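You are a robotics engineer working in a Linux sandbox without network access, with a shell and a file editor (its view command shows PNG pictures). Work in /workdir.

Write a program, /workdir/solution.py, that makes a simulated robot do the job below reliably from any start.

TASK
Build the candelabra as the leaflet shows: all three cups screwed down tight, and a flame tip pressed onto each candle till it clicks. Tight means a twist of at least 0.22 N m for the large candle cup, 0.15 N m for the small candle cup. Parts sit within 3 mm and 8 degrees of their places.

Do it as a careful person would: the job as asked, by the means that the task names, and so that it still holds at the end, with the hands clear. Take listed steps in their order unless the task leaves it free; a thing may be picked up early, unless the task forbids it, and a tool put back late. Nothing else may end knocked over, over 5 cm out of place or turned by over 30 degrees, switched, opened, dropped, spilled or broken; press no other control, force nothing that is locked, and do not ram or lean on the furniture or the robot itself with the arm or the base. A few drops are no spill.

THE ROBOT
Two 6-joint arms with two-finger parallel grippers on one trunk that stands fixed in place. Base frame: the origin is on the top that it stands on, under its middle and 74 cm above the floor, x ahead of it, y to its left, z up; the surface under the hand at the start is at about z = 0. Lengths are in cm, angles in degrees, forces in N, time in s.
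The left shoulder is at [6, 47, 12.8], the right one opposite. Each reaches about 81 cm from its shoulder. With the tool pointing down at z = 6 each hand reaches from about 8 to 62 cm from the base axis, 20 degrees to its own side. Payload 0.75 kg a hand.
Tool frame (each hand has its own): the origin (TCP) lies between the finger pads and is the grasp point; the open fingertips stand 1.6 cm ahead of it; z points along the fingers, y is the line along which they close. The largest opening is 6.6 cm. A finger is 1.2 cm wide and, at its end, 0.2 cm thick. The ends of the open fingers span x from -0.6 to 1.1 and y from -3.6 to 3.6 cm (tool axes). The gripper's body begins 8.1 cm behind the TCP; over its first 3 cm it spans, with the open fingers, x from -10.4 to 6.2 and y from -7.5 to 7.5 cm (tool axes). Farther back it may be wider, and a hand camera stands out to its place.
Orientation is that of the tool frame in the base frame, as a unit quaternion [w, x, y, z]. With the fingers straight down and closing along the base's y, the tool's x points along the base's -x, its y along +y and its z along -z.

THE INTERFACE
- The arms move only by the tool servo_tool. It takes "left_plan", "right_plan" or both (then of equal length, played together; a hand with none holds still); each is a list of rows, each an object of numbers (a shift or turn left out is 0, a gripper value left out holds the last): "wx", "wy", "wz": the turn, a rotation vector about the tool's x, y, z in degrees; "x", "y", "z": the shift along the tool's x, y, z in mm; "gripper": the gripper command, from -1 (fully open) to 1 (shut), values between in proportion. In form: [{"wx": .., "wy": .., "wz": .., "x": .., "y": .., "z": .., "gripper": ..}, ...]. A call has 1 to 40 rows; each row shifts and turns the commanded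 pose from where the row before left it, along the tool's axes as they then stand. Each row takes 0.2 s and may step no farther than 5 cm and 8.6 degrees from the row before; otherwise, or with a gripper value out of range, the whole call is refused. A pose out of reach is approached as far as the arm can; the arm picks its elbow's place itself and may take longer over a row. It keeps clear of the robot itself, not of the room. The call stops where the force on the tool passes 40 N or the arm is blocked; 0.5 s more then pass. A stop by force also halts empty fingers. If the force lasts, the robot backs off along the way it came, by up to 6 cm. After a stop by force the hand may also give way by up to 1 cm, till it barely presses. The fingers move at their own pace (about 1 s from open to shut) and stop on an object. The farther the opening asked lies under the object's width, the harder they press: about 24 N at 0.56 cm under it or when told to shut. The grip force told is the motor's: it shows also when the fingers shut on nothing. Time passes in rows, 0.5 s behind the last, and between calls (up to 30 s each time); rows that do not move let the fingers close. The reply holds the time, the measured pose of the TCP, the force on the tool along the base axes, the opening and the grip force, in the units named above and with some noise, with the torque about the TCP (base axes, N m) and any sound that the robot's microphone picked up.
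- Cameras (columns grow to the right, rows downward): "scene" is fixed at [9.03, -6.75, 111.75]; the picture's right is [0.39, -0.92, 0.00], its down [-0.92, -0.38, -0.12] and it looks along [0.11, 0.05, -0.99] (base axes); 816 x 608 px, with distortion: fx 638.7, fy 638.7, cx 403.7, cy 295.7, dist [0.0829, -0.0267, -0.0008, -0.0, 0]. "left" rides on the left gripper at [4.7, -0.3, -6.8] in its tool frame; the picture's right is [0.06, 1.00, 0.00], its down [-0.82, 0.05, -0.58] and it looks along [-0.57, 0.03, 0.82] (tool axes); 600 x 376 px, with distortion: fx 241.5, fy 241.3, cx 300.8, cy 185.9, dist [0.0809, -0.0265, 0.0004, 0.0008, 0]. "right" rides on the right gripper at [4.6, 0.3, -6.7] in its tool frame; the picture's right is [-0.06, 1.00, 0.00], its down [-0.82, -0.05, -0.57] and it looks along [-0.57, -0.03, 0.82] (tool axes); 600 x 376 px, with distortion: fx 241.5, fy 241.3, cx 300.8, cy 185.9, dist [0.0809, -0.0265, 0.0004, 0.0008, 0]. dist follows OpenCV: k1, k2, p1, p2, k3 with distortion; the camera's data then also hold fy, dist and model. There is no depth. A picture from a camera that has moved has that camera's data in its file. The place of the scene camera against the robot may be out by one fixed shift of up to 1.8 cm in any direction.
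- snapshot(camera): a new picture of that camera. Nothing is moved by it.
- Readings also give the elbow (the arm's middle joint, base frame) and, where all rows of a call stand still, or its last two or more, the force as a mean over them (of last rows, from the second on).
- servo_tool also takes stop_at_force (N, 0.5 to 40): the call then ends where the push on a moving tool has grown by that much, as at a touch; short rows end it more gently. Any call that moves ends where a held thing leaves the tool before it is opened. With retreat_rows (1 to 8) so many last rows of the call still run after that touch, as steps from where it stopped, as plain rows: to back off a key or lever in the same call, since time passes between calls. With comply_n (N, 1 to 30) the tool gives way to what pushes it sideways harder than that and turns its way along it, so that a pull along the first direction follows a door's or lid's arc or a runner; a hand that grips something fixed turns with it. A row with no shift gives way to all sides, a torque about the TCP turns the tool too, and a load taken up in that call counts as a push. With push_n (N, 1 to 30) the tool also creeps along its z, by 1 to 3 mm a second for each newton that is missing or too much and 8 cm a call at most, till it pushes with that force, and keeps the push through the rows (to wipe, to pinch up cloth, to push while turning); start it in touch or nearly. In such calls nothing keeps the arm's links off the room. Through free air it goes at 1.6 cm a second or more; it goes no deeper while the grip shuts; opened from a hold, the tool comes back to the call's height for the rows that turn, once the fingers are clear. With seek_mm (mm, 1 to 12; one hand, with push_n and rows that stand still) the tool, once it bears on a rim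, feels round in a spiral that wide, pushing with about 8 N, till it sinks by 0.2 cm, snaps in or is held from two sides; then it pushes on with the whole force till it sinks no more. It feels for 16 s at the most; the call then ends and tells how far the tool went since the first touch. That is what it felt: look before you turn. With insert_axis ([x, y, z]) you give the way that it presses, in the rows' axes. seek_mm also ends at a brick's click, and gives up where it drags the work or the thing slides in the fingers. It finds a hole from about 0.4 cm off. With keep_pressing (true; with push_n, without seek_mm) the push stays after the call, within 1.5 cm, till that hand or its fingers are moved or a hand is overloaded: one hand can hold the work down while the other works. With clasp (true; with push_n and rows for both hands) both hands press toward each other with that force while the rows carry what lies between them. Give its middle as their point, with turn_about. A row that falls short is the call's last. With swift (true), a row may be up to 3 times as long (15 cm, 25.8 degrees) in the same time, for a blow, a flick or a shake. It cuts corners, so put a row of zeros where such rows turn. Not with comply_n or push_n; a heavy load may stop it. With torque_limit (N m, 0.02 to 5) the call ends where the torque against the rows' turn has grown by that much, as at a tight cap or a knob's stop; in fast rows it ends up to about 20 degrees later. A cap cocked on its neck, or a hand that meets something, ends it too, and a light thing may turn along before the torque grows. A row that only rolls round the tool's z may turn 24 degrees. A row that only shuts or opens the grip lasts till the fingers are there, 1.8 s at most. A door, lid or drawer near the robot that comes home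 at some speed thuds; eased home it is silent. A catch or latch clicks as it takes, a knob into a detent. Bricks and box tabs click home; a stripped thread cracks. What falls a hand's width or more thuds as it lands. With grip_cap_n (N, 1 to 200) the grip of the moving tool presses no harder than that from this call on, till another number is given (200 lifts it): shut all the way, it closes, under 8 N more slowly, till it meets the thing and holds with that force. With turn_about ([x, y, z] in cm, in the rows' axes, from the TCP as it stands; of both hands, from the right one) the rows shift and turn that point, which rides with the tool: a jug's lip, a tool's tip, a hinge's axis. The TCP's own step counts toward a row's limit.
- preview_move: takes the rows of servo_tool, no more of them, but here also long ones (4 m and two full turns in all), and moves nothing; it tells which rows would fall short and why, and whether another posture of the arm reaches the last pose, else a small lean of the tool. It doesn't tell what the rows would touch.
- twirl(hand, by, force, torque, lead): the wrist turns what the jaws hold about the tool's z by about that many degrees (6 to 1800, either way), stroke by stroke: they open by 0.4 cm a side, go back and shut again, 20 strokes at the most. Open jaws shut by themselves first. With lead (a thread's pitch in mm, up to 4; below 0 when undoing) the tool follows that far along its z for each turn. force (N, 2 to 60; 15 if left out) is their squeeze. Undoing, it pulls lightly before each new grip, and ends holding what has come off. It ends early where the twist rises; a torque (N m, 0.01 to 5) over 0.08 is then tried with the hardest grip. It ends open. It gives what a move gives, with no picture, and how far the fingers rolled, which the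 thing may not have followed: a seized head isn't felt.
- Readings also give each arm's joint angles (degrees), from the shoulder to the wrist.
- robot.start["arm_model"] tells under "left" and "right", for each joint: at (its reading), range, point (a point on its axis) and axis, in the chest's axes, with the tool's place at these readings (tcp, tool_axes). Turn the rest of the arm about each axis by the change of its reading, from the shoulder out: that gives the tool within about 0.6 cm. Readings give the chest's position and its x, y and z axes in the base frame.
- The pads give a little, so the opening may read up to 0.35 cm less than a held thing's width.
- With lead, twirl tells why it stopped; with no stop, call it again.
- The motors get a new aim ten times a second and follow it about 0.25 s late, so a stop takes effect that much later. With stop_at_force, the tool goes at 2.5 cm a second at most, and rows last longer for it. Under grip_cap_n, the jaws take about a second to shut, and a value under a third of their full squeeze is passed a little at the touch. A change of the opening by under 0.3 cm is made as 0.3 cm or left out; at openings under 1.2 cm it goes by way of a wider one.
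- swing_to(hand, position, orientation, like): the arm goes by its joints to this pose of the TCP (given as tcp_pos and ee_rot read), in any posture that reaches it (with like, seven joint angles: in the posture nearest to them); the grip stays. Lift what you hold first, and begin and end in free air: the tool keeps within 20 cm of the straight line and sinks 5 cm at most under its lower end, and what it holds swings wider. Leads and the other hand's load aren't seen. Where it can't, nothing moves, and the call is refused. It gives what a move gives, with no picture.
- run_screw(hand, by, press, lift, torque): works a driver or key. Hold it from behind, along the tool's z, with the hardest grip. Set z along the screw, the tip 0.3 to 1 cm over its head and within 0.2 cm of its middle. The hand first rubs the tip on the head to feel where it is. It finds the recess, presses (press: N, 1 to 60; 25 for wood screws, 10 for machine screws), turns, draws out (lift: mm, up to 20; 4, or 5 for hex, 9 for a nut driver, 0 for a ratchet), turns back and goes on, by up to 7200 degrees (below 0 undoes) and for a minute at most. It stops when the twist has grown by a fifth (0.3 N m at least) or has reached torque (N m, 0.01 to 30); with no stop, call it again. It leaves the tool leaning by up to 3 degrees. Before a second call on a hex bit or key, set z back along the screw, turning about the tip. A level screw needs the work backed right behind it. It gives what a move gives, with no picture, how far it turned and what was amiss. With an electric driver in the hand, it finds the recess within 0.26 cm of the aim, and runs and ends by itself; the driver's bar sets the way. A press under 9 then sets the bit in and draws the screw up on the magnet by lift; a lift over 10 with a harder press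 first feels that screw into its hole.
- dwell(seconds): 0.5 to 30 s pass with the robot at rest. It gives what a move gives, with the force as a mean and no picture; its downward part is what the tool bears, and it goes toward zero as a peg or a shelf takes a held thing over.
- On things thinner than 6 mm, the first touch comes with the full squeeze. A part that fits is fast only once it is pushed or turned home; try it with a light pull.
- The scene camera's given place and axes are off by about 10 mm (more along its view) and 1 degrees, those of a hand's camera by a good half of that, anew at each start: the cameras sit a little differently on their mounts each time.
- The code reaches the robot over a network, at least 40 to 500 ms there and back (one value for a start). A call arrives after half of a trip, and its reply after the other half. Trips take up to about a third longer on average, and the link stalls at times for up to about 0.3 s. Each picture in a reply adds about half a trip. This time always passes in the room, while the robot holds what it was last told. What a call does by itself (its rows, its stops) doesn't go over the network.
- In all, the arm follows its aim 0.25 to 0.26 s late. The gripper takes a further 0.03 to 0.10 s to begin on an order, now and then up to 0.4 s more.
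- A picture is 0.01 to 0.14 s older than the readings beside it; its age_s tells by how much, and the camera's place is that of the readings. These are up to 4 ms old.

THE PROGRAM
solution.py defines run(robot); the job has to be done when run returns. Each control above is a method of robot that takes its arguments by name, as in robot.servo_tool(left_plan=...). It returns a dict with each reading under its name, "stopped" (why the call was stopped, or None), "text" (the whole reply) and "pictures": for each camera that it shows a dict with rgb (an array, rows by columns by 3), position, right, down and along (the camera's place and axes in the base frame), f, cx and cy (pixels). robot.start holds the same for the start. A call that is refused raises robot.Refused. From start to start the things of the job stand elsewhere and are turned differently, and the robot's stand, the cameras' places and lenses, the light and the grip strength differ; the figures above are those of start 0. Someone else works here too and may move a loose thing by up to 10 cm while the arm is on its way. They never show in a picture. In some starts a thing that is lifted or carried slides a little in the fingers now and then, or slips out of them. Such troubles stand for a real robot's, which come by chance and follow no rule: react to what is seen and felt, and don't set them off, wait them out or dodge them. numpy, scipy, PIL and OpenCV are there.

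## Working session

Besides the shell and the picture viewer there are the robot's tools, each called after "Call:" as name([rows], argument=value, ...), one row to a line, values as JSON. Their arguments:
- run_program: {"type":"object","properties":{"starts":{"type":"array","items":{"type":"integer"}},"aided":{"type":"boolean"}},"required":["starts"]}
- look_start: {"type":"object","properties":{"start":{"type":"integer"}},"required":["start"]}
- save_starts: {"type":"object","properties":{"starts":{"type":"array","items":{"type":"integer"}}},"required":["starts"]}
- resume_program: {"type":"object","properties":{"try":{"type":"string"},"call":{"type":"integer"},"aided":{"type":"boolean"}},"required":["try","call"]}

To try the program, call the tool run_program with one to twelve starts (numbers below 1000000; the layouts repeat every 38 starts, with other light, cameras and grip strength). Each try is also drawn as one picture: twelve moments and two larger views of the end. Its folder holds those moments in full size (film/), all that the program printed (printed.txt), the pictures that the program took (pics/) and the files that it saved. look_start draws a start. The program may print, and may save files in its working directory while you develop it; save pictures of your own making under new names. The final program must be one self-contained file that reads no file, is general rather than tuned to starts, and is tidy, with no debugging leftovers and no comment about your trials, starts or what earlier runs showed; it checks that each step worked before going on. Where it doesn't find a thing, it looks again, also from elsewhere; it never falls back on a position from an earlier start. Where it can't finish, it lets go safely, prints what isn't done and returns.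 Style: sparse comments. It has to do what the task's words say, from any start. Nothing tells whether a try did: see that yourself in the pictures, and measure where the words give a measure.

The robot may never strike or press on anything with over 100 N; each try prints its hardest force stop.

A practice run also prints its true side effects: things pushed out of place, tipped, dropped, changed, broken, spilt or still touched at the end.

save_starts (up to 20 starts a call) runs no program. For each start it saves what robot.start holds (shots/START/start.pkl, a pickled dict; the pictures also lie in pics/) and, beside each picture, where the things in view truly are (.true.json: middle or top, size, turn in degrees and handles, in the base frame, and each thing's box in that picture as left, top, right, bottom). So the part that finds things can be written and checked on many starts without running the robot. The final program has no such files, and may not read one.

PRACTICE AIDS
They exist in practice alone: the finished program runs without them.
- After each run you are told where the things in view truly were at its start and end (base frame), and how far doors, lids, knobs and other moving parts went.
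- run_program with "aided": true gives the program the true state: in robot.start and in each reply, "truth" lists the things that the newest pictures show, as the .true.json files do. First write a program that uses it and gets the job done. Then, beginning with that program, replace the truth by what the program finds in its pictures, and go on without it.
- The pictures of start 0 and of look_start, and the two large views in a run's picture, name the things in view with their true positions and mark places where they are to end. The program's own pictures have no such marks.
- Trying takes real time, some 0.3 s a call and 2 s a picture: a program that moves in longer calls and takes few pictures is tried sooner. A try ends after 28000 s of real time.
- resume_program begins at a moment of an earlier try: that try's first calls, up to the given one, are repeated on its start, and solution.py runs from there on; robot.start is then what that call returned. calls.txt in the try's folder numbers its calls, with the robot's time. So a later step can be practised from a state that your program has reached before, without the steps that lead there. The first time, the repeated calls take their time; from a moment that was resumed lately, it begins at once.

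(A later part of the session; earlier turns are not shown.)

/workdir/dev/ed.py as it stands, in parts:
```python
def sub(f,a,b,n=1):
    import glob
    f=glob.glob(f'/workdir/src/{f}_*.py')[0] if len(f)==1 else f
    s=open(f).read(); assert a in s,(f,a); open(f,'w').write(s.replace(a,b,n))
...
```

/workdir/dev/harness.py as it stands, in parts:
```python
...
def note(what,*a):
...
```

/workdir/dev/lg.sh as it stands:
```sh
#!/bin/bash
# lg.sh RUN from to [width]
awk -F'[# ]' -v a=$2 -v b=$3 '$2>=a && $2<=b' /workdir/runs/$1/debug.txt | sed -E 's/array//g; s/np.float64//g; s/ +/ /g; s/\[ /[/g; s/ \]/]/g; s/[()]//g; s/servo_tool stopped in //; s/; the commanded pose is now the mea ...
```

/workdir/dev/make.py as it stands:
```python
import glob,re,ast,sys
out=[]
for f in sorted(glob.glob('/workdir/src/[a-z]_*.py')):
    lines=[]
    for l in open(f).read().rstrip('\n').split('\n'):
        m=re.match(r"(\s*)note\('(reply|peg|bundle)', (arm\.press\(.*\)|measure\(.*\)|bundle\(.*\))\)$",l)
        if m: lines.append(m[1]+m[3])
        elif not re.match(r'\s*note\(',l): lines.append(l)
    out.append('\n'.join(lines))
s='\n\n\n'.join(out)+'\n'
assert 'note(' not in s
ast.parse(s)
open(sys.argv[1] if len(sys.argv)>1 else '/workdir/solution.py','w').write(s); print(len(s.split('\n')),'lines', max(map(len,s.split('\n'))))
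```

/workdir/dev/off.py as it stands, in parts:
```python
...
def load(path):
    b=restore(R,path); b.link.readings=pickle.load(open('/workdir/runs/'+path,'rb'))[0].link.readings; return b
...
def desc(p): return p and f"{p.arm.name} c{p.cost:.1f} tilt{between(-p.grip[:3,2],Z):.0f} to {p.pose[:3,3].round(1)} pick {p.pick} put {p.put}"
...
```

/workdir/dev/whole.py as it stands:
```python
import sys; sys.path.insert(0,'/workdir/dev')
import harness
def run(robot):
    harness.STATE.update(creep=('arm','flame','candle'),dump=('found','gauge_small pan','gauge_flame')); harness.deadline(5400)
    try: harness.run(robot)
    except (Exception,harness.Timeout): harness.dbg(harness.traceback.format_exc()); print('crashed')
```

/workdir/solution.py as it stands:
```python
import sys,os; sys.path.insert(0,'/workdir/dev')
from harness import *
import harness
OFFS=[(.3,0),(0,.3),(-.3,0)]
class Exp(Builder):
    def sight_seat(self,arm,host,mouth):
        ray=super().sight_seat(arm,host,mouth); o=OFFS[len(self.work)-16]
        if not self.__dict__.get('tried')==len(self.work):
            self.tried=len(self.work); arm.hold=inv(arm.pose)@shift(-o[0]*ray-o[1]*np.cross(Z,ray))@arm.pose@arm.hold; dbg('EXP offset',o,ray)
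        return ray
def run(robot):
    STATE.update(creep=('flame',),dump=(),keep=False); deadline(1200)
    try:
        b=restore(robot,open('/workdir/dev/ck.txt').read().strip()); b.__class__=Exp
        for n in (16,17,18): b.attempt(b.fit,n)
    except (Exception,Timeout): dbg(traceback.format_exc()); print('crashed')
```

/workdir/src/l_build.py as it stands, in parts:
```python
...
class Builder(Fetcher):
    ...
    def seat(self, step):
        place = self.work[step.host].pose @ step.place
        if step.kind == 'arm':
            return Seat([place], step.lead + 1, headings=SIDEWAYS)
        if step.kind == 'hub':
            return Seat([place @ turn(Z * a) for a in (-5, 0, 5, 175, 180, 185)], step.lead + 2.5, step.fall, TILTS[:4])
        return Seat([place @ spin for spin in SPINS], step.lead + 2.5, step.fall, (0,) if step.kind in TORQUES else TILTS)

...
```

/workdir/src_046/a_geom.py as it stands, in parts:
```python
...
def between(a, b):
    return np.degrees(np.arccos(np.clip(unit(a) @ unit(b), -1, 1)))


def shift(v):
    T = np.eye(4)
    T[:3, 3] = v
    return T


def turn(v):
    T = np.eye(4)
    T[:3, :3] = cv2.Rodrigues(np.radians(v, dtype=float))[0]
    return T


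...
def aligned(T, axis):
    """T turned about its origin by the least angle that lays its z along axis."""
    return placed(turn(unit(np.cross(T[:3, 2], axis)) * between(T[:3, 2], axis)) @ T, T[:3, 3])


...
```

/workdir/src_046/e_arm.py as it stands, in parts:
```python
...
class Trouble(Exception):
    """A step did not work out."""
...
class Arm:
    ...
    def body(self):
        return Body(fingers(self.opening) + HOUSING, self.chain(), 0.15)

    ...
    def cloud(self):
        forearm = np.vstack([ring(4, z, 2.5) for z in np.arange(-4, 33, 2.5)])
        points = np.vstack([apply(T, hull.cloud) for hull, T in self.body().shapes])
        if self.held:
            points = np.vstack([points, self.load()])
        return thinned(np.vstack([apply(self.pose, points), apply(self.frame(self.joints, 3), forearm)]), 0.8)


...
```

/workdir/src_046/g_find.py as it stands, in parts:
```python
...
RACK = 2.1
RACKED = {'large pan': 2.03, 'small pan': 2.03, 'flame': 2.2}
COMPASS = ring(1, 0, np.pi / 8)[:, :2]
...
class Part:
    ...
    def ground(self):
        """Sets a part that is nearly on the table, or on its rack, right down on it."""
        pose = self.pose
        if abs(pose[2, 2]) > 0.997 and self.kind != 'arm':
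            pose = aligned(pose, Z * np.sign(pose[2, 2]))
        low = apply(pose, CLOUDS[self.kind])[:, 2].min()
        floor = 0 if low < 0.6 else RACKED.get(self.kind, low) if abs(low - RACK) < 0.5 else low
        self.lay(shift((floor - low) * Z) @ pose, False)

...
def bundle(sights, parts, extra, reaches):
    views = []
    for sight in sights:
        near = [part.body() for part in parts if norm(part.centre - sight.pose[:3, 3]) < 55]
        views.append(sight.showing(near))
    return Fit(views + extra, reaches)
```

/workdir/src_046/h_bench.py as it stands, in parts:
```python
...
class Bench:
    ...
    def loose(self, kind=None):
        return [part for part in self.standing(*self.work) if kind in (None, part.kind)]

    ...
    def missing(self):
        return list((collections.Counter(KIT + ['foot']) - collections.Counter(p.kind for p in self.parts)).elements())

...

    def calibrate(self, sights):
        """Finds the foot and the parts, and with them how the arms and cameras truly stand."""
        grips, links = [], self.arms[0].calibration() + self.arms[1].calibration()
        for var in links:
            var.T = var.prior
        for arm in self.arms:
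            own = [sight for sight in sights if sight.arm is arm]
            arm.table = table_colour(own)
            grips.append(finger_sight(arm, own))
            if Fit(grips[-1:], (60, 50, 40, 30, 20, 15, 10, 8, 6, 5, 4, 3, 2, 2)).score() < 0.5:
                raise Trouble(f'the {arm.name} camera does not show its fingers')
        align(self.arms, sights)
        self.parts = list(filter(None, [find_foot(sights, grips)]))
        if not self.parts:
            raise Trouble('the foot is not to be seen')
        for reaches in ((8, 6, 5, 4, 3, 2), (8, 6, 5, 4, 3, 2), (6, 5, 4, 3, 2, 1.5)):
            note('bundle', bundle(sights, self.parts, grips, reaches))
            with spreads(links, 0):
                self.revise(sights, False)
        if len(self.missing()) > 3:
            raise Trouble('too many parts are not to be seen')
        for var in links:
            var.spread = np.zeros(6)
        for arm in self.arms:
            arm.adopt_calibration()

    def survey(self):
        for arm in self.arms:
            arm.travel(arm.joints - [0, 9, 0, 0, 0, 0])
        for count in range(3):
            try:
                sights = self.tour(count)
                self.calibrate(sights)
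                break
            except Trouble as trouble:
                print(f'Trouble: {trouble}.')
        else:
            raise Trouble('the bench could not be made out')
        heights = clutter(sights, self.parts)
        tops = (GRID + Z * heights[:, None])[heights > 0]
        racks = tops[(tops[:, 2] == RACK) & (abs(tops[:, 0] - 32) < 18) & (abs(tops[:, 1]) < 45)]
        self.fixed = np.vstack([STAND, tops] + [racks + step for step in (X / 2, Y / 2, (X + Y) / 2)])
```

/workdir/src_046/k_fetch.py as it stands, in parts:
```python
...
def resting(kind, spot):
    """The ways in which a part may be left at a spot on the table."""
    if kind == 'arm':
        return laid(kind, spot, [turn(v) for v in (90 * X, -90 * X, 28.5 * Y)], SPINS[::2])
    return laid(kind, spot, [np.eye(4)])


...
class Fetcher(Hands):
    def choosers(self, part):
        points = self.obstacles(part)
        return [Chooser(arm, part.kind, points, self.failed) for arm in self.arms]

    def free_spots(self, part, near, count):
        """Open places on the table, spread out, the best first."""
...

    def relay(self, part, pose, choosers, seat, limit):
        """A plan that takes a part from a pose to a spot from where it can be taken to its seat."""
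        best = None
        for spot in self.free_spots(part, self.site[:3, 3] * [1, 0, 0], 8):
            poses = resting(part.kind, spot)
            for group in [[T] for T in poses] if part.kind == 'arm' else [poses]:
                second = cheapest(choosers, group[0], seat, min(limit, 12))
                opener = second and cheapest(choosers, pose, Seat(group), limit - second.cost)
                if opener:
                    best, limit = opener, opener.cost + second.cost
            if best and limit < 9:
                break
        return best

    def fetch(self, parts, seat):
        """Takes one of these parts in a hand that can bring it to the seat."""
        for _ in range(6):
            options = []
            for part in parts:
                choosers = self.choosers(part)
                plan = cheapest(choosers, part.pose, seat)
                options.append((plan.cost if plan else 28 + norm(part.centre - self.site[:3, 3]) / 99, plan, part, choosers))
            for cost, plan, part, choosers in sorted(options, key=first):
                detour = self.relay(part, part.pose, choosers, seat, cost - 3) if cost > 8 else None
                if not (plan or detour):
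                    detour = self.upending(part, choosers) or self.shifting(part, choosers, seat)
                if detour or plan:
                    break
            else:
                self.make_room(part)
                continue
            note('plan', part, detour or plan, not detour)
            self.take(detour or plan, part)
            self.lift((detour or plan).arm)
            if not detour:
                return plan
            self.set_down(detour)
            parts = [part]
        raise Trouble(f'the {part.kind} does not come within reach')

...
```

```bash
cd /workdir && dev/lg.sh 046_start102 395 560 250 | grep -v "^#[0-9]* c "
```

```text
#398 resight upper column 0.89 [18.07 -56.53 2.8] tilt 0.05 [[17.9, -56.3, 2.8], -138.0, 0]
#405 reached -0.13 [-0.04, -0.12, 0.08], [0.18, 0.21, -0.22]
#412 hold upper column [0.85 0.48 0.48] open 1.99 [0.01 0. -0.11 -0.03 -0.04 0.02]
#415 hold upper column [0.8 0.46 0.34] open 1.99 [-0. -0.01 0. 0.01 -0. -0.]
#424 gauge b0 h0 v0 f88 foot [0.11 0.04 0.14 -0.12 -0.05 -0.] held [0.41, 0.48] [0.05 -0.01 0.23 0.2 -1.81 -0.14] doubt [0.2 0.62 0.33]
#438 entered 0.6 [[23.6, -12.1, 22.1], -165.0, 1] [[23.6, -12.0, 9.9], -155.0, 0]
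#450 down 0.12
#458 gauge b0 h87 v0 uc74 f68 foot [0.07 0.1 0.14 0.03 -0.04 0.49]
#458 CONFIRM upper column 0.74 [0. -0.02 -0.02 -0.51 -0.08 -0.] [24.02 -11.97 15.47] [[23.5, -12.1, 15.4], -167.0, 0] [[23.5, -12.1, 9.9], -155.0, 0]
#459 CHECKPOINT 4 cpu 134.22 t 786.1 15:10 MB 259
#459 PLAN large pan [40.26 -31.5 2.57] right True cost 1.38 tilt 15.0 fall 0.0 [24.02 -11.98 18.29] [29. 6. 123. -12. 39. -140.] [59. -2. 99. 9. 71. 145.]
#461 resight large pan 0.52 [40.27 -31.52 2.56] tilt 0.04 [[39.8, -31.3, 2.6], -94.0, 0]
#464 resight large pan 0.41 [40.24 -31.52 2.57] tilt 0.01 [[39.8, -31.3, 2.6], -94.0, 0]
#464 TROUBLE the large pan is not where it was | resight < take < fetch < bring < fit < attempt
#473 gauge b66 h67 v66 uc88 f79 foot [-0.06 0.21 0.13 -0.56 -0.69 -0.17]
#473 gauge b70 h51 v68 uc90 f80 foot [-0. 0. 0.13 0.63 -0.64 -0.2]
#473 review small pan 0.54 [39.76 -40.05 2.57]
#473 FOUND ['large pan', [40.23, -31.48, 2.57], 0.0, [[39.8, -31.3, 2.6], -94.0, 0]] missing []
#473 PLAN large pan [40.23 -31.48 2.57] right True cost 1.39 tilt 15.0 fall 0.0 [23.88 -11.96 18.28] [17. 18. 106. 14. 65. 57.] [59. -1. 98. 9. 72. 140.]
#475 resight large pan 0.52 [40.24 -31.44 2.56] tilt 0.03 [[39.8, -31.3, 2.6], -94.0, 0]
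#478 resight large pan 0.4 [40.25 -31.48 2.57] tilt 0.01 [[39.8, -31.3, 2.6], -94.0, 0]
#478 TROUBLE the large pan is not where it was | resight < take < fetch < bring < fit < attempt
#486 gauge b65 h52 v66 uc86 f80 foot [0. -0.04 0.06 0.56 -0.74 0.18]
#486 gauge b65 h52 v68 uc86 f81 foot [0. -0. 0.06 0.57 -0.75 -0.31]
#486 FOUND ['large pan', [40.37, -31.19, 2.96], 172.20731469095094, [[39.8, -31.3, 2.6], -94.0, 0]] missing []
#486 PLAN large pan [40.37 -31.19 2.96] right False cost 3.38 tilt 135.0 fall 0.0 [12.53 -28. 2.74] [5. 18. 114. 42. 63. 59.] [39. 17. 131. 32. 84. -158.]
#488 resight large pan 0.69 [40.26 -31.39 2.95] tilt 173.94 [[39.8, -31.3, 2.6], -94.0, 0]
#491 resight large pan 0.66 [40.32 -31.43 2.88] tilt 175.18 [[39.8, -31.3, 2.6], -94.0, 0]
#498 reached 0.03 [0.09, -0.03, -0.07], [0.33, -0.02, -0.95]
#505 hold large pan [0.77 0.76 0.57] open 5.66 [-0.12 -0.01 0.16 -0.44 2.98 -0.44]
#508 hold large pan [0.73 0.71 0.53] open 5.66 [0.19 0.02 -0.41 -0.07 1.35 -0.08]
#522 resight large pan 0.24 [12.41 -27.96 3.07] tilt 55.88 [[7.0, -27.4, 0.6], 164.0, 0]
#522 TROUBLE the large pan is not where it was | resight < set_down < fetch < bring < fit < attempt
#529 gauge b57 h56 v59 uc79 f79 foot [0.07 0.01 0.13 0.49 -0.11 0.59]
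#529 gauge b52 h74 v60 uc81 f79 foot [0. -0. 0.13 -0.05 -0.49 -0.55]
#529 FOUND ['large pan', [7.21, -27.48, 0.54], 0.0, [[7.0, -27.4, 0.6], 164.0, 0]] missing []
#529 PLAN large pan [7.21 -27.48 0.54] right True cost 1.44 tilt 15.0 fall 0.0 [23.88 -12.1 18.28] [103. -8. 146. -18. 51. -48.] [59. -3. 100. 8. 71. 146.]
#531 resight large pan 0.54 [7.14 -27.35 0.53] tilt 0.03 [[7.0, -27.4, 0.6], 164.0, 0]
#534 resight large pan 0.56 [7.21 -27.31 0.52] tilt 0.02 [[7.0, -27.4, 0.6], 164.0, 0]
#541 reached 0.35 [0.05, -0.12, -0.34], [-0.34, 0.03, -0.18]
#548 hold large pan [0.49 0.46 0.43] open 5.68 [-0.03 -0.02 0.21 -0.08 0.2 -0.02]
#551 hold large pan [0.54 0.52 0.48] open 5.68 [0. -0. -0. 0.86 -0.29 0.23]
#557 gauge b0 h69 v0 uc44 f64 foot [-0.04 -0.05 0.13 0.1 -0.28 0.01] held [0.54, 0.53] [0. 0. 0.01 0.37 -0.39 0.09] doubt [0.69 0.75 0.59]
```

```bash
cd /workdir && cat dev/ed.py && python3 - <<'E'
import sys; sys.path.insert(0,'dev')
from ed import *
sub('g','''        pose = self.pose
        if abs(pose[2, 2]) > 0.997 and self.kind != 'arm':
            pose = aligned(pose, Z * np.sign(pose[2, 2]))
''','''        pose, propped = self.pose, shift(CENTRES['arm']) @ inv(PROPPED)
        if self.kind != 'arm' and abs(pose[2, 2]) > 0.997:
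            pose = aligned(pose, Z * np.sign(pose[2, 2]))
        elif self.kind == 'arm' and (pose @ propped)[2, 2] > 0.966:
            pose = aligned(pose @ propped, Z) @ inv(propped)
''')
sub('g','''RACKED = {''','''# A candle arm lies on its side, or stands propped on its peg and its bend.
PROPPED = turn(28.5 * Y)
RACKED = {''')
sub('k','''[turn(v) for v in (90 * X, -90 * X, 28.5 * Y)]''','''[turn(90 * X), turn(-90 * X), PROPPED]''')
sub('k','''    def relay(self, part, pose, choosers, seat, limit):
        """A plan that takes a part from a pose to a spot from where it can be taken to its seat."""
        best = None
        for spot in self.free_spots(part, self.site[:3, 3] * [1, 0, 0], 8):
            poses = resting(part.kind, spot)
''','''    def relay(self, part, pose, choosers, seat, limit, tried=()):
        """A plan that takes a part from a pose to a new spot, from where it can be taken to its seat."""
        best = None
        for spot in self.free_spots(part, self.site[:3, 3] * [1, 0, 0], 8):
            poses = resting(part.kind, spot)
            if any(norm(spot - old) < 3 for old in tried):
                continue
''')
sub('k','''        for _ in range(6):
            options = []''','''        tried = []
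        for _ in range(6):
            options = []''')
sub('k','''                detour = self.relay(part, part.pose, choosers, seat, cost - 3) if cost > 8 else None
''','''                awkward = cost > (12 if tried else 8)
                detour = self.relay(part, part.pose, choosers, seat, cost - 3, tried) if awkward else None
''')
sub('k','''            parts = [part]
''','''            parts, tried = [part], tried + [part.centre * [1, 1, 0]]
''')
sub('h','''            note('bundle', bundle(sights, self.parts, grips, reaches))
''','''            fit = bundle(sights, self.parts, grips, reaches)
            note('bundle', fit)
''')
sub('h','''        if len(self.missing()) > 3:
''','''        if any(body.shapes is SHAPES['foot'] and most > 50 and hits < 0.35 * most for _, body, hits, most in fit.hits):
            raise Trouble('the foot has moved')
        if len(self.missing()) > 3:
''')
E
sed -i 's/(reply|peg|bundle)/(reply|peg)/; s/|bundle\\(\.\*\\)//' dev/make.py; grep -n "re.match" dev/make.py; python3 dev/make.py /tmp/sol.py; grep -n "bundle" /tmp/sol.py; cat /tmp/o1
```

```text
def sub(f,a,b,n=1):
    import glob
    f=glob.glob(f'/workdir/src/{f}_*.py')[0] if len(f)==1 else f
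    s=open(f).read(); assert a in s,(f,a); open(f,'w').write(s.replace(a,b,n))
def cut(f,a,b,new):
    import glob
    f=glob.glob(f'/workdir/src/{f}_*.py')[0] if len(f)==1 else f
    s=open(f).read(); i=s.index(a); j=s.index(b,i+1) if b else len(s); open(f,'w').write(s[:i]+new+s[j:])
6:        m=re.match(r"(\s*)note\('(reply|peg)', (arm\.press\(.*\)|measure\(.*\))\)$",l)
8:        elif not re.match(r'\s*note\(',l): lines.append(l)
2339 lines 132
1283:def bundle(sights, parts, extra, reaches):
1473:            fit = bundle(sights, self.parts, grips, reaches)
046_start102 75/236 77/256 68/314 77/275 78/252 15/336 5/388 8/256 19/24 15/179
046_start92 80/170 79/122 70/164 89/86 84/306 85/256 84/197 86/266
046_start97 71/275 72/284 64/341 75/301 63/46 78/301 77/296 87/360 82/320
```

```bash
cd /workdir && python3 - <<'E'
import sys; sys.path.insert(0,'dev')
from ed import *
sub('h','''        if any(body.shapes is SHAPES['foot'] and most > 50 and hits < 0.35 * most for _, body, hits, most in fit.hits):
            raise Trouble('the foot has moved')
''','''        shares = [hits / most for _, body, hits, most in fit.hits if body.shapes is SHAPES['foot'] and most > 50]
        if strict and min(shares, default=0) < 0.35:
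            raise Trouble('the foot is not in the same place in all sights')
''')
sub('h','def calibrate(self, sights):','def calibrate(self, sights, strict):')
sub('h','self.calibrate(sights)','self.calibrate(sights, count < 2)')
E
cat > /tmp/t1.py <<'E'
import sys; sys.path.insert(0,'/workdir/dev')
from off import *
b=load('046_start98/ck_7.pkl')
part=b.loose('arm')[0]; seat=b.seat(STEPS[7]); ch=b.choosers(part)
p0=part.pose; part.lay(part.pose@turn(Y*9)@turn(X*3),False); print(between(part.pose[:3,2],Z),part.centre); part.ground(); print(between(part.pose[:3,2],Z),part.centre,part.cloud()[:,2].min())
part.lay(p0); ch=b.choosers(part)
print(desc(b.relay(part,part.pose,ch,seat,25,[np.array([21.7,7.8,0])])))
E
python3 /tmp/t1.py; cp dev/whole.py solution.py; rm -rf src_049; cp -r src src_049; grep -n "src" dev/core.py; df -h /workdir | tail -1
```

```text
37.787864630419215 [44.65  2.45  0.79]
28.5 [44.65  2.45  1.52] -5.551115123125783e-17
left c1.5 tilt55 to [13.7  2.   0.2] pick [-51.92  43.7   65.72  14.22  46.43 -23.27] put [ -82.38   31.75   87.8    18.21   82.2  -142.97]
3:for _f in sorted(glob.glob('/workdir/src/[a-z]_*.py')):
/dev/vda        252G  9.5G   72G  12% /
```

Call:
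run_program(starts=[107,109,111,113,153,114,117,120,121,122,123], aided=true)

```text
start 107: the program ran to its end; ended at 3074 s after 1626 calls; force stops 0; side effects: none; picture: runs/049_start107/film.png
truly, at the start (base frame, cm): candelabra foot middle [14.7, -8.5, 9.9], turned -151.0 degrees; vase column middle [46.2, 30.2, 2.4], turned 78.0 degrees; column bead middle [17.8, -26.9, 1.0], turned 146.0 degrees; arm hub middle [10.7, 6.4, 1.4], turned 56.0 degrees; upper column middle [35.1, -14.5, 2.8], turned -150.0 degrees; large drip pan middle [38.9, -34.6, 2.6], turned -91.0 degrees; candle arm middle [39.0, 3.1, 0.7], turned 90.0 degrees; small drip pan middle [38.9, -43.1, 2.6], turned -91.0 degrees; candle arm middle [44.0, -13.7, 0.7], turned 139.0 degrees; small drip pan middle [39.0, -26.1, 2.6], turned -91.0 degrees; battery candle middle [46.9, 3.6, 3.4], turned 48.0 degrees; battery candle middle [48.7, -32.7, 3.4], turned -7.0 degrees; battery candle middle [28.8, -27.7, 3.4], turned -63.0 degrees; large candle cup middle [33.3, -5.4, 1.7], turned 83.0 degrees; small candle cup middle [14.3, -37.0, 1.7], turned 77.0 degrees; small candle cup middle [28.2, -42.9, 1.7], turned 2.0 degrees
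truly, at the end (base frame, cm): candelabra foot middle [22.0, -11.6, 9.9], turned -164.0 degrees; vase column middle [22.0, -11.6, 5.4], turned 84.0 degrees; column bead middle [22.0, -11.6, 8.8], turned 173.0 degrees; arm hub middle [22.0, -11.6, 11.2], turned 179.0 degrees; large drip pan middle [22.0, -11.7, 18.7], turned -41.0 degrees; candle arm middle [27.1, -11.7, 13.5], turned -1.0 degrees; small drip pan middle [13.9, -11.5, 15.8], turned -168.0 degrees; candle arm middle [16.9, -11.5, 13.5], turned 179.0 degrees; small drip pan middle [30.1, -11.8, 15.8], turned 41.0 degrees; battery candle middle [22.0, -11.6, 23.6], turned 42.0 degrees; battery candle middle [30.1, -11.7, 20.7], turned -38.0 degrees; battery candle middle [13.9, -11.4, 20.7], turned -6.0 degrees; large candle cup middle [22.0, -11.6, 20.3], turned 148.0 degrees; small candle cup middle [30.1, -11.7, 17.4], turned -166.0 degrees; small candle cup middle [13.9, -11.5, 17.4], turned -180.0 degrees; flame tip middle [22.0, -11.6, 27.9], turned 155.0 degrees
Trouble: the small pan is not where it was.
Trouble: the small pan is not where it was.
Trouble: the candelabra is not where it was.
The candelabra is built.

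start 109: the program ran to its end; ended at 505 s after 317 calls; force stops 9, the hardest at 40 N; side effects: none; picture: runs/049_start109/film.png
truly, at the start (base frame, cm): candelabra foot middle [39.2, 0.5, 9.9], turned 174.0 degrees; vase column middle [9.0, 18.6, 2.4], turned 156.0 degrees; column bead middle [14.6, -16.9, 1.0], turned -79.0 degrees; arm hub middle [22.0, 16.0, 1.4], turned -20.0 degrees; upper column middle [16.8, -4.4, 2.8], turned 95.0 degrees; large drip pan middle [30.2, -21.1, 2.6], turned -96.0 degrees; candle arm middle [47.7, 28.8, 0.7], turned 122.0 degrees; small drip pan middle [29.2, -29.5, 2.6], turned -96.0 degrees; candle arm middle [34.7, 39.6, 1.5], turned 132.0 degrees; small drip pan middle [31.1, -12.6, 2.6], turned -96.0 degrees; battery candle middle [26.7, -2.8, 3.4], turned -111.0 degrees; battery candle middle [42.9, -13.0, 3.4], turned -127.0 degrees; battery candle middle [42.6, -44.1, 3.4], turned 10.0 degrees; large candle cup middle [24.5, 25.9, 1.7], turned 61.0 degrees; small candle cup middle [50.1, -30.0, 1.7], turned -134.0 degrees; small candle cup middle [33.7, -46.6, 1.7], turned 158.0 degrees
truly, at the end (base frame, cm): candelabra foot middle [39.8, 0.3, 9.9], turned -174.0 degrees; vase column middle [9.0, 18.6, 2.4], turned 156.0 degrees; column bead middle [14.6, -16.9, 1.0], turned -79.0 degrees; arm hub middle [18.9, 22.9, 1.4], turned 25.0 degrees; upper column middle [16.8, -4.4, 2.8], turned 95.0 degrees; large drip pan middle [30.2, -21.1, 2.6], turned -96.0 degrees; candle arm middle [47.7, 28.8, 0.7], turned 122.0 degrees; small drip pan middle [29.2, -29.5, 2.6], turned -96.0 degrees; candle arm middle [34.7, 39.6, 1.5], turned 132.0 degrees; small drip pan middle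 [31.1, -12.6, 2.6], turned -96.0 degrees; battery candle middle [26.7, -2.8, 3.4], turned -111.0 degrees; battery candle middle [42.9, -13.0, 3.4], turned -127.0 degrees; battery candle middle [42.6, -44.1, 3.4], turned 10.0 degrees; large candle cup middle [24.5, 25.9, 1.7], turned 61.0 degrees; small candle cup middle [50.1, -30.0, 1.7], turned -134.0 degrees; small candle cup middle [33.7, -46.6, 1.7], turned 158.0 degrees
Trouble: the left hand lost its load.
Trouble: the arm met something on its way.
Trouble: the arm met something on its way.
Trouble: the hand met something.
Trouble: the hand met something.
Trouble: the arm met something on its way.
Trouble: the hand met something.
Trouble: the arm met something on its way.
Trouble: the hand met something.
Trouble: the arm met something on its way.
Giving up: it went wrong too often. Not fitted: vase, bead, hub, upper column, large pan, large cup, arm, arm, small pan, small pan, small cup, small cup, candle, candle, candle, flame, flame, flame.

start 111: the program ran to its end; ended at 1274 s after 769 calls; force stops 0; side effects: none; picture: runs/049_start111/film.png
truly, at the start (base frame, cm): candelabra foot middle [17.6, -5.3, 9.9], turned 24.0 degrees; vase column middle [20.3, 7.0, 2.4], turned -60.0 degrees; column bead middle [-0.7, -20.6, 1.0], turned -73.0 degrees; arm hub middle [4.5, 23.7, 1.4], turned -3.0 degrees; upper column middle [23.0, -40.6, 2.8], turned -101.0 degrees; large drip pan middle [32.8, -28.9, 2.6], turned -95.0 degrees; candle arm middle [17.2, 20.5, 0.7], turned -89.0 degrees; small drip pan middle [32.0, -37.3, 2.6], turned -95.0 degrees; candle arm middle [38.4, -3.9, 0.7], turned 5.0 degrees; small drip pan middle [33.6, -20.4, 2.6], turned -95.0 degrees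; battery candle middle [15.7, -36.9, 3.4], turned 9.0 degrees; battery candle middle [33.9, -12.2, 3.4], turned 169.0 degrees; battery candle middle [24.0, -18.9, 3.4], turned -56.0 degrees; large candle cup middle [54.4, 18.8, 1.7], turned -173.0 degrees; small candle cup middle [17.3, -26.5, 1.7], turned 122.0 degrees; small candle cup middle [18.7, -18.5, 1.7], turned -12.0 degrees
truly, at the end (base frame, cm): candelabra foot middle [21.5, -9.2, 9.9], turned 25.0 degrees; vase column middle [21.5, -9.2, 5.4], turned -72.0 degrees; column bead middle [21.5, -9.2, 8.8], turned -145.0 degrees; arm hub middle [21.5, -9.2, 11.2], turned 176.0 degrees; upper column middle [21.5, -9.3, 15.4], turned -177.0 degrees; large drip pan middle [21.5, -9.2, 18.7], turned -109.0 degrees; candle arm middle [16.4, -8.8, 13.5], turned 176.0 degrees; small drip pan middle [31.8, -37.4, 2.6], turned -95.0 degrees; candle arm middle [38.4, -3.9, 0.7], turned 5.0 degrees; small drip pan middle [33.2, -20.5, 2.6], turned -95.0 degrees; battery candle middle [15.7, -36.9, 3.4], turned 9.0 degrees; battery candle middle [33.9, -12.2, 3.4], turned 169.0 degrees; battery candle middle [24.0, -18.9, 3.4], turned -56.0 degrees; large candle cup middle [21.5, -9.2, 20.3], turned -171.0 degrees; small candle cup middle [17.3, -26.5, 1.7], turned 122.0 degrees; small candle cup middle [18.7, -18.5, 1.7], turned -12.0 degrees
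Trouble: neither hand can take the arm to its place.
Trouble: neither hand can take the arm to its place.
Trouble: neither hand can take the arm to its place.
Trouble: neither hand can take the arm to its place.
Trouble: neither hand can take the arm to its place.
Trouble: neither hand can take the arm to its place.
Trouble: neither hand can take the arm to its place.
Trouble: neither hand can take the arm to its place.
Trouble: neither hand can take the arm to its place.
Trouble: neither hand can take the arm to its place.
Giving up: it went wrong too often. Not fitted: arm, small pan, small pan, small cup, small cup, candle, candle, candle, flame, flame, flame.

start 113: the program ran to its end; ended at 2901 s after 1546 calls; force stops 0; side effects: none; picture: runs/049_start113/film.png
truly, at the start (base frame, cm): candelabra foot middle [33.4, -9.5, 9.9], turned 13.0 degrees; vase column middle [9.2, 2.2, 2.4], turned 151.0 degrees; column bead middle [26.6, -44.4, 1.0], turned 168.0 degrees; arm hub middle [11.9, -8.4, 1.4], turned 19.0 degrees; upper column middle [19.4, -10.8, 2.8], turned 23.0 degrees; large drip pan middle [37.8, -31.2, 2.6], turned -91.0 degrees; candle arm middle [47.5, 7.1, 1.5], turned 7.0 degrees; small drip pan middle [37.6, -39.7, 2.6], turned -91.0 degrees; candle arm middle [24.3, 27.3, 0.7], turned -106.0 degrees; small drip pan middle [38.0, -22.7, 2.6], turned -91.0 degrees; battery candle middle [9.9, -27.2, 3.4], turned 170.0 degrees; battery candle middle [49.0, -5.2, 3.4], turned -103.0 degrees; battery candle middle [47.9, -14.4, 3.4], turned -108.0 degrees; large candle cup middle [53.2, 15.8, 1.7], turned 165.0 degrees; small candle cup middle [28.8, -21.8, 1.7], turned -177.0 degrees; small candle cup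 middle [24.5, -60.0, 1.7], turned -138.0 degrees
truly, at the end (base frame, cm): candelabra foot middle [25.5, -13.1, 9.9], turned 30.0 degrees; vase column middle [25.6, -13.1, 5.4], turned -103.0 degrees; column bead middle [25.5, -13.1, 8.8], turned 7.0 degrees; arm hub middle [25.5, -13.2, 11.2], turned 9.0 degrees; upper column middle [25.6, -13.1, 15.4], turned 99.0 degrees; large drip pan middle [25.5, -13.1, 18.7], turned -42.0 degrees; candle arm middle [20.5, -14.0, 13.5], turned -171.0 degrees; small drip pan middle [33.5, -12.0, 15.8], turned 67.0 degrees; candle arm middle [30.5, -12.4, 13.5], turned 9.0 degrees; small drip pan middle [17.4, -14.4, 15.8], turned -112.0 degrees; battery candle middle [33.6, -12.0, 20.7], turned -31.0 degrees; battery candle middle [25.5, -13.2, 23.6], turned -104.0 degrees; battery candle middle [17.4, -14.4, 20.7], turned -115.0 degrees; large candle cup middle [25.5, -13.1, 20.3], turned -9.0 degrees; small candle cup middle [17.5, -14.4, 17.4], turned -75.0 degrees; small candle cup middle [33.5, -12.0, 17.4], turned 19.0 degrees
Trouble: the small pan is not where it was.
Trouble: the small pan is not where it was.
The candelabra is built.

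start 153: the program ran to its end; ended at 1649 s after 745 calls; force stops 0; side effects: none; picture: runs/049_start153/film.png
truly, at the start (base frame, cm): candelabra foot middle [20.3, 17.1, 9.9], turned -38.0 degrees; vase column middle [34.8, 6.8, 2.4], turned 163.0 degrees; column bead middle [37.4, -5.3, 1.0], turned 92.0 degrees; arm hub middle [26.3, 30.7, 1.4], turned -95.0 degrees; upper column middle [28.1, -6.1, 2.8], turned 28.0 degrees; large drip pan middle [33.6, -27.4, 2.6], turned -99.0 degrees; candle arm middle [47.7, 21.1, 0.7], turned -92.0 degrees; small drip pan middle [32.2, -35.8, 2.6], turned -99.0 degrees; candle arm middle [31.4, 38.8, 0.7], turned -126.0 degrees; small drip pan middle [34.9, -19.0, 2.6], turned -99.0 degrees; battery candle middle [20.8, -45.3, 3.4], turned -49.0 degrees; battery candle middle [18.9, -4.0, 3.4], turned 133.0 degrees; battery candle middle [43.8, -9.8, 3.4], turned -94.0 degrees; large candle cup middle [18.6, 34.3, 1.7], turned -178.0 degrees; small candle cup middle [16.4, -36.4, 1.7], turned -132.0 degrees; small candle cup middle [40.1, -48.6, 1.7], turned 87.0 degrees
truly, at the end (base frame, cm): candelabra foot middle [20.1, 9.0, 9.9], turned -35.0 degrees; vase column middle [20.2, 9.0, 5.4], turned 172.0 degrees; column bead middle [20.1, 9.0, 8.8], turned -1.0 degrees; arm hub middle [20.1, 9.1, 11.2], turned 155.0 degrees; upper column middle [20.2, 9.0, 15.4], turned 99.0 degrees; large drip pan middle [20.1, 9.0, 18.7], turned 43.0 degrees; candle arm middle [24.7, 6.9, 13.5], turned -25.0 degrees; small drip pan middle [32.1, -36.0, 2.6], turned -99.0 degrees; candle arm middle [31.4, 38.8, 0.7], turned -126.0 degrees; small drip pan middle [34.7, -19.2, 2.6], turned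 -99.0 degrees; battery candle middle [20.8, -45.3, 3.4], turned -49.0 degrees; battery candle middle [18.9, -4.0, 3.4], turned 133.0 degrees; battery candle middle [43.8, -9.8, 3.4], turned -94.0 degrees; large candle cup middle [20.1, 9.0, 20.3], turned 177.0 degrees; small candle cup middle [16.4, -36.4, 1.7], turned -132.0 degrees; small candle cup middle [40.1, -48.6, 1.7], turned 87.0 degrees
Trouble: the foot has moved.
Trouble: neither hand can take the arm to its place.
Trouble: neither hand can take the arm to its place.
Trouble: neither hand can take the arm to its place.
Trouble: neither hand can take the arm to its place.
Trouble: neither hand can take the arm to its place.
Trouble: neither hand can take the arm to its place.
Trouble: neither hand can take the arm to its place.
Trouble: neither hand can take the arm to its place.
Trouble: neither hand can take the arm to its place.
Trouble: neither hand can take the arm to its place.
Giving up: it went wrong too often. Not fitted: arm, small pan, small pan, small cup, small cup, candle, candle, candle, flame, flame, flame.

start 114: the program ran to its end; ended at 1562 s after 739 calls; force stops 0; side effects: none; picture: runs/049_start114/film.png
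truly, at the start (base frame, cm): candelabra foot middle [37.0, -4.0, 9.9], turned -66.0 degrees; vase column middle [18.1, -0.9, 2.4], turned -39.0 degrees; column bead middle [27.0, -16.4, 1.0], turned 101.0 degrees; arm hub middle [56.7, 20.8, 1.4], turned -80.0 degrees; upper column middle [24.4, -38.9, 2.8], turned -108.0 degrees; large drip pan middle [34.4, -29.2, 2.6], turned -91.0 degrees; candle arm middle [48.7, 13.8, 0.7], turned -94.0 degrees; small drip pan middle [34.2, -37.7, 2.6], turned -91.0 degrees; candle arm middle [19.9, 35.9, 0.7], turned 65.0 degrees; small drip pan middle [34.5, -20.7, 2.6], turned -91.0 degrees; battery candle middle [49.2, -39.4, 3.4], turned 47.0 degrees; battery candle middle [40.4, -51.0, 3.4], turned -83.0 degrees; battery candle middle [27.2, -22.8, 3.4], turned 81.0 degrees; large candle cup middle [34.5, 39.2, 1.7], turned -61.0 degrees; small candle cup middle [23.2, -8.4, 1.7], turned 72.0 degrees; small candle cup middle [47.3, -49.4, 1.7], turned -144.0 degrees
truly, at the end (base frame, cm): candelabra foot middle [19.0, 9.7, 9.9], turned -46.0 degrees; vase column middle [19.1, 9.7, 5.4], turned -31.0 degrees; arm hub middle [19.1, 9.6, 11.2], turned 176.0 degrees; upper column middle [19.0, 9.6, 15.4], turned 83.0 degrees; large drip pan middle [19.0, 9.6, 18.7], turned 176.0 degrees; candle arm middle [48.7, 13.8, 0.7], turned -94.0 degrees; small drip pan middle [34.2, -37.7, 2.6], turned -91.0 degrees; candle arm middle [13.6, -3.7, 0.7], turned 32.0 degrees; small drip pan middle [34.5, -20.7, 2.6], turned -91.0 degrees; battery candle middle [49.2, -39.4, 3.4], turned 47.0 degrees; battery candle middle [40.4, -51.0, 3.4], turned -83.0 degrees; battery candle middle [27.2, -22.8, 3.4], turned 81.0 degrees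; large candle cup middle [19.0, 9.7, 20.3], turned -112.0 degrees; small candle cup middle [23.2, -8.4, 1.7], turned 72.0 degrees; small candle cup middle [47.3, -49.4, 1.7], turned -144.0 degrees; flame tip middle [34.1, 26.5, 3.7], turned -90.0 degrees
Trouble: the upper column slipped in the fingers.
Trouble: the arm slipped in the fingers.
Trouble: neither hand can take the arm to its place.
Trouble: neither hand can take the arm to its place.
Trouble: neither hand can take the arm to its place.
Trouble: neither hand can take the arm to its place.
Trouble: neither hand can take the arm to its place.
Trouble: neither hand can take the arm to its place.
Trouble: neither hand can take the arm to its place.
Trouble: neither hand can take the arm to its place.
Trouble: neither hand can take the arm to its place.
Giving up: it went wrong too often. Not fitted: arm, arm, small pan, small pan, small cup, small cup, candle, candle, candle, flame, flame, flame.

start 117: the program ran to its end; ended at 2385 s after 1532 calls; force stops 0; side effects: none; picture: runs/049_start117/film.png
truly, at the start (base frame, cm): candelabra foot middle [28.1, -9.5, 9.9], turned -89.0 degrees; vase column middle [46.2, -2.4, 2.4], turned -44.0 degrees; column bead middle [43.7, -13.8, 1.0], turned 19.0 degrees; arm hub middle [12.9, -9.8, 1.4], turned -123.0 degrees; upper column middle [45.0, -23.2, 2.8], turned 72.0 degrees; large drip pan middle [32.4, -37.5, 2.6], turned -95.0 degrees; candle arm middle [16.9, 26.7, 0.7], turned -7.0 degrees; small drip pan middle [31.6, -45.9, 2.6], turned -95.0 degrees; candle arm middle [44.5, 14.9, 0.7], turned -79.0 degrees; small drip pan middle [33.1, -29.0, 2.6], turned -95.0 degrees; battery candle middle [35.2, -56.5,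 3.4], turned -47.0 degrees; battery candle middle [31.2, -19.6, 3.4], turned 119.0 degrees; battery candle middle [23.6, -29.3, 3.4], turned 180.0 degrees; large candle cup middle [11.0, -1.2, 1.7], turned -34.0 degrees; small candle cup middle [8.4, -25.9, 1.7], turned -161.0 degrees; small candle cup middle [45.9, -40.6, 1.7], turned -85.0 degrees
truly, at the end (base frame, cm): candelabra foot middle [22.7, -10.4, 9.9], turned -92.0 degrees; vase column middle [22.6, -10.3, 5.4], turned -160.0 degrees; column bead middle [22.7, -10.3, 8.8], turned 142.0 degrees; arm hub middle [22.6, -10.3, 11.2], turned -177.0 degrees; large drip pan middle [22.7, -10.3, 18.7], turned 91.0 degrees; candle arm middle [27.7, -10.0, 13.5], turned 3.0 degrees; small drip pan middle [30.6, -9.8, 15.8], turned 165.0 degrees; candle arm middle [17.5, -10.6, 13.5], turned -177.0 degrees; small drip pan middle [14.6, -10.8, 15.8], turned 136.0 degrees; battery candle middle [30.8, -9.8, 20.7], turned -103.0 degrees; battery candle middle [22.7, -10.4, 23.6], turned 135.0 degrees; battery candle middle [14.5, -10.8, 20.7], turned -145.0 degrees; large candle cup middle [22.7, -10.4, 20.3], turned 92.0 degrees; small candle cup middle [14.5, -10.8, 17.4], turned 39.0 degrees; small candle cup middle [30.7, -9.8, 17.4], turned -65.0 degrees; flame tip middle [22.7, -10.3, 27.9], turned 147.0 degrees
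The candelabra is built.

start 120: the program ran to its end; ended at 2035 s after 1461 calls; force stops 0; side effects: none; picture: runs/049_start120/film.png
truly, at the start (base frame, cm): candelabra foot middle [22.1, 0.2, 9.9], turned 133.0 degrees; vase column middle [39.3, -7.4, 2.4], turned -94.0 degrees; column bead middle [49.7, -6.8, 1.0], turned -18.0 degrees; arm hub middle [9.5, 15.8, 1.4], turned -85.0 degrees; upper column middle [12.6, -22.0, 2.8], turned 169.0 degrees; large drip pan middle [35.1, -26.0, 2.6], turned -90.0 degrees; candle arm middle [45.0, 3.6, 0.7], turned 29.0 degrees; small drip pan middle [35.1, -34.5, 2.6], turned -90.0 degrees; candle arm middle [52.3, 28.7, 0.7], turned 144.0 degrees; small drip pan middle [35.1, -17.5, 2.6], turned -90.0 degrees; battery candle middle [26.7, -34.1, 3.4], turned -97.0 degrees; battery candle middle [49.7, -18.5, 3.4], turned -64.0 degrees; battery candle middle [9.0, -29.2, 3.4], turned 62.0 degrees; large candle cup middle [17.9, 21.9, 1.7], turned 13.0 degrees; small candle cup middle [50.7, -40.9, 1.7], turned -94.0 degrees; small candle cup middle [22.3, -18.8, 1.7], turned -80.0 degrees
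truly, at the end (base frame, cm): candelabra foot middle [22.9, -8.8, 9.9], turned 116.0 degrees; vase column middle [23.0, -8.8, 5.4], turned -125.0 degrees; column bead middle [22.9, -8.8, 8.8], turned 34.0 degrees; arm hub middle [23.0, -8.8, 11.2], turned 4.0 degrees; large drip pan middle [22.9, -8.9, 18.7], turned -180.0 degrees; candle arm middle [17.9, -9.1, 13.5], turned -176.0 degrees; small drip pan middle [31.0, -8.1, 15.8], turned -160.0 degrees; candle arm middle [28.1, -8.4, 13.5], turned 4.0 degrees; small drip pan middle [14.9, -9.4, 15.8], turned -175.0 degrees; battery candle middle [31.1, -8.1, 20.7], turned 101.0 degrees; battery candle middle [22.9, -8.8, 23.6], turned 25.0 degrees; battery candle middle [14.9, -9.4, 20.7], turned -175.0 degrees; large candle cup middle [22.9, -8.8, 20.3], turned 58.0 degrees; small candle cup middle [31.1, -8.1, 17.4], turned 46.0 degrees; small candle cup middle [14.9, -9.4, 17.4], turned -55.0 degrees; flame tip middle [14.8, -9.3, 25.0], turned -12.0 degrees
The candelabra is built.

start 121: the program ran to its end; ended at 654 s after 390 calls; force stops 11, the hardest at 40 N; side effects: cd foot is still touched; picture: runs/049_start121/film.png
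truly, at the start (base frame, cm): candelabra foot middle [43.0, 3.4, 9.9], turned -88.0 degrees; vase column middle [11.1, 18.4, 2.4], turned 141.0 degrees; column bead middle [37.3, -49.4, 1.0], turned 65.0 degrees; arm hub middle [22.7, 10.7, 1.4], turned -157.0 degrees; upper column middle [47.3, -34.9, 2.8], turned -10.0 degrees; large drip pan middle [33.5, -23.9, 2.6], turned -87.0 degrees; candle arm middle [17.2, 28.2, 0.7], turned 28.0 degrees; small drip pan middle [33.9, -32.4, 2.6], turned -87.0 degrees; candle arm middle [32.8, 0.0, 0.7], turned 130.0 degrees; small drip pan middle [33.2, -15.4, 2.6], turned -87.0 degrees; battery candle middle [48.6, -15.9, 3.4], turned 49.0 degrees; battery candle middle [19.6, -36.8, 3.4], turned 138.0 degrees; battery candle middle [24.5, -12.6, 3.4], turned 168.0 degrees; large candle cup middle [28.2, 25.5, 1.7], turned -48.0 degrees; small candle cup middle [9.3, -6.6, 1.7], turned 33.0 degrees; small candle cup middle [33.5, -40.2, 1.7], turned -17.0 degrees
truly, at the end (base frame, cm): candelabra foot middle [27.3, 45.0, 15.5], turned -94.0 degrees; vase column middle [11.1, 18.4, 2.4], turned 141.0 degrees; column bead middle [37.3, -49.4, 1.0], turned 65.0 degrees; arm hub middle [20.2, -4.3, 1.4], turned 14.0 degrees; upper column middle [47.3, -34.9, 2.8], turned -10.0 degrees; large drip pan middle [33.5, -23.9, 2.6], turned -87.0 degrees; candle arm middle [17.2, 28.2, 0.7], turned 28.0 degrees; small drip pan middle [33.9, -32.4, 2.6], turned -87.0 degrees; candle arm middle [32.8, 0.0, 0.7], turned 130.0 degrees; small drip pan middle [33.2, -15.4, 2.6], turned -87.0 degrees; battery candle middle [48.6, -15.9, 3.4], turned 49.0 degrees; battery candle middle [19.6, -36.8, 3.4], turned 138.0 degrees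; battery candle middle [24.5, -12.6, 3.4], turned 168.0 degrees; large candle cup middle [28.2, 25.5, 1.7], turned -48.0 degrees; small candle cup middle [9.3, -6.6, 1.7], turned 33.0 degrees; small candle cup middle [33.5, -40.2, 1.7], turned -17.0 degrees
Trouble: the arm met something on its way.
Trouble: the arm met something on its way.
Trouble: the hand met something.
Trouble: the arm met something on its way.
Trouble: the arm met something on its way.
Trouble: the hand met something.
Trouble: the arm met something on its way.
Trouble: the hand met something.
Trouble: the arm met something on its way.
Trouble: the arm met something on its way.
Giving up: it went wrong too often. Not fitted: vase, bead, hub, upper column, large pan, large cup, arm, arm, small pan, small pan, small cup, small cup, candle, candle, candle, flame, flame, flame.

start 122: the program ran to its end; ended at 2360 s after 1609 calls; force stops 0; side effects: none; picture: runs/049_start122/film.png
truly, at the start (base frame, cm): candelabra foot middle [18.8, 8.4, 9.9], turned 105.0 degrees; vase column middle [46.9, 6.1, 2.4], turned -137.0 degrees; column bead middle [23.6, -15.4, 1.0], turned -38.0 degrees; arm hub middle [14.3, 30.8, 1.4], turned -47.0 degrees; upper column middle [46.6, -0.2, 2.8], turned -55.0 degrees; large drip pan middle [39.6, -27.1, 2.6], turned -70.0 degrees; candle arm middle [26.8, 30.2, 0.7], turned 166.0 degrees; small drip pan middle [42.5, -35.1, 2.6], turned -70.0 degrees; candle arm middle [42.2, 46.1, 0.7], turned 12.0 degrees; small drip pan middle [36.7, -19.1, 2.6], turned -70.0 degrees; battery candle middle [49.3, 18.2, 3.4], turned 41.0 degrees; battery candle middle [38.5, -9.5, 3.4], turned -131.0 degrees; battery candle middle [17.1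, -35.3, 3.4], turned -61.0 degrees; large candle cup middle [25.5, 22.6, 1.7], turned -178.0 degrees; small candle cup middle [23.7, -9.1, 1.7], turned -33.0 degrees; small candle cup middle [38.6, -45.4, 1.7], turned -7.0 degrees
truly, at the end (base frame, cm): candelabra foot middle [23.3, 9.6, 9.9], turned 107.0 degrees; vase column middle [23.3, 9.6, 5.4], turned -34.0 degrees; column bead middle [23.3, 9.6, 8.8], turned 73.0 degrees; arm hub middle [23.2, 9.6, 11.2], turned -179.0 degrees; upper column middle [23.2, 9.6, 15.4], turned -73.0 degrees; large drip pan middle [23.3, 9.5, 18.7], turned 162.0 degrees; candle arm middle [18.1, 9.5, 13.5], turned -179.0 degrees; small drip pan middle [15.1, 9.4, 15.8], turned -100.0 degrees; candle arm middle [28.3, 9.8, 13.5], turned 1.0 degrees; small drip pan middle [31.3, 9.8, 15.8], turned 126.0 degrees; battery candle middle [15.1, 9.5, 20.7], turned -13.0 degrees; battery candle middle [23.3, 9.6, 23.6], turned -47.0 degrees; battery candle middle [31.4, 9.8, 20.7], turned -148.0 degrees; large candle cup middle [23.3, 9.6, 20.3], turned 165.0 degrees; small candle cup middle [15.1, 9.4, 17.4], turned -13.0 degrees; small candle cup middle [31.3, 9.8, 17.4], turned 59.0 degrees
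Trouble: the left arm does not follow its way.
The candelabra is built.

start 123: the program ran to its end; ended at 3204 s after 1967 calls; force stops 9, the hardest at 40 N; side effects: none; picture: runs/049_start123/film.png
truly, at the start (base frame, cm): candelabra foot middle [37.8, -0.6, 9.9], turned 82.0 degrees; vase column middle [50.4, 34.2, 2.4], turned -110.0 degrees; column bead middle [51.5, -37.1, 1.0], turned -170.0 degrees; arm hub middle [17.7, 27.7, 1.4], turned 16.0 degrees; upper column middle [18.1, -28.2, 2.8], turned 152.0 degrees; large drip pan middle [35.1, -26.0, 2.6], turned -90.0 degrees; candle arm middle [24.2, 4.0, 0.7], turned 29.0 degrees; small drip pan middle [35.1, -34.5, 2.6], turned -90.0 degrees; candle arm middle [28.3, 25.4, 0.7], turned 92.0 degrees; small drip pan middle [35.1, -17.5, 2.6], turned -90.0 degrees; battery candle middle [20.0, -35.3, 3.4], turned -69.0 degrees; battery candle middle [22.4, -15.0, 3.4], turned -14.0 degrees; battery candle middle [20.2, -21.7, 3.4], turned -142.0 degrees; large candle cup middle [27.6, 33.9, 1.7], turned 125.0 degrees; small candle cup middle [26.1, -40.3, 1.7], turned 144.0 degrees; small candle cup middle [49.6, -27.9, 1.7], turned 113.0 degrees
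truly, at the end (base frame, cm): candelabra foot middle [24.7, -13.5, 9.9], turned 163.0 degrees; vase column middle [24.7, -13.5, 5.4], turned -43.0 degrees; column bead middle [24.7, -13.5, 8.8], turned -60.0 degrees; arm hub middle [24.6, -13.5, 11.2], turned -120.0 degrees; upper column middle [24.7, -13.5, 15.4], turned 110.0 degrees; large drip pan middle [24.7, -13.4, 18.7], turned -23.0 degrees; small drip pan middle [20.7, -20.5, 15.8], turned -121.0 degrees; small drip pan middle [28.7, -6.5, 15.8], turned 88.0 degrees; battery candle middle [20.6, -20.6, 20.7], turned -146.0 degrees; battery candle middle [28.7, -6.4, 20.7], turned 90.0 degrees; battery candle middle [24.7, -13.5, 23.6], turned -120.0 degrees; large candle cup middle [24.7, -13.5, 20.3], turned 103.0 degrees; small candle cup middle [28.6, -6.5, 17.4], turned -122.0 degrees; small candle cup middle [20.6, -20.6, 17.4], turned -169.0 degrees; flame tip middle [24.7, -13.5, 27.9], turned 155.0 degrees; flame tip middle [28.7, -6.3, 25.0], turned 169.0 degrees
Trouble: the arm met something on its way.
Trouble: the arm met something on its way.
Trouble: the arm met something on its way.
Trouble: the arm met something on its way.
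Trouble: the arm met something on its way.
Trouble: the arm met something on its way.
Trouble: the arm met something on its way.
Trouble: the arm met something on its way.
Trouble: the arm met something on its way.
Trouble: the fingers missed the small cup.
The candelabra is built.
```

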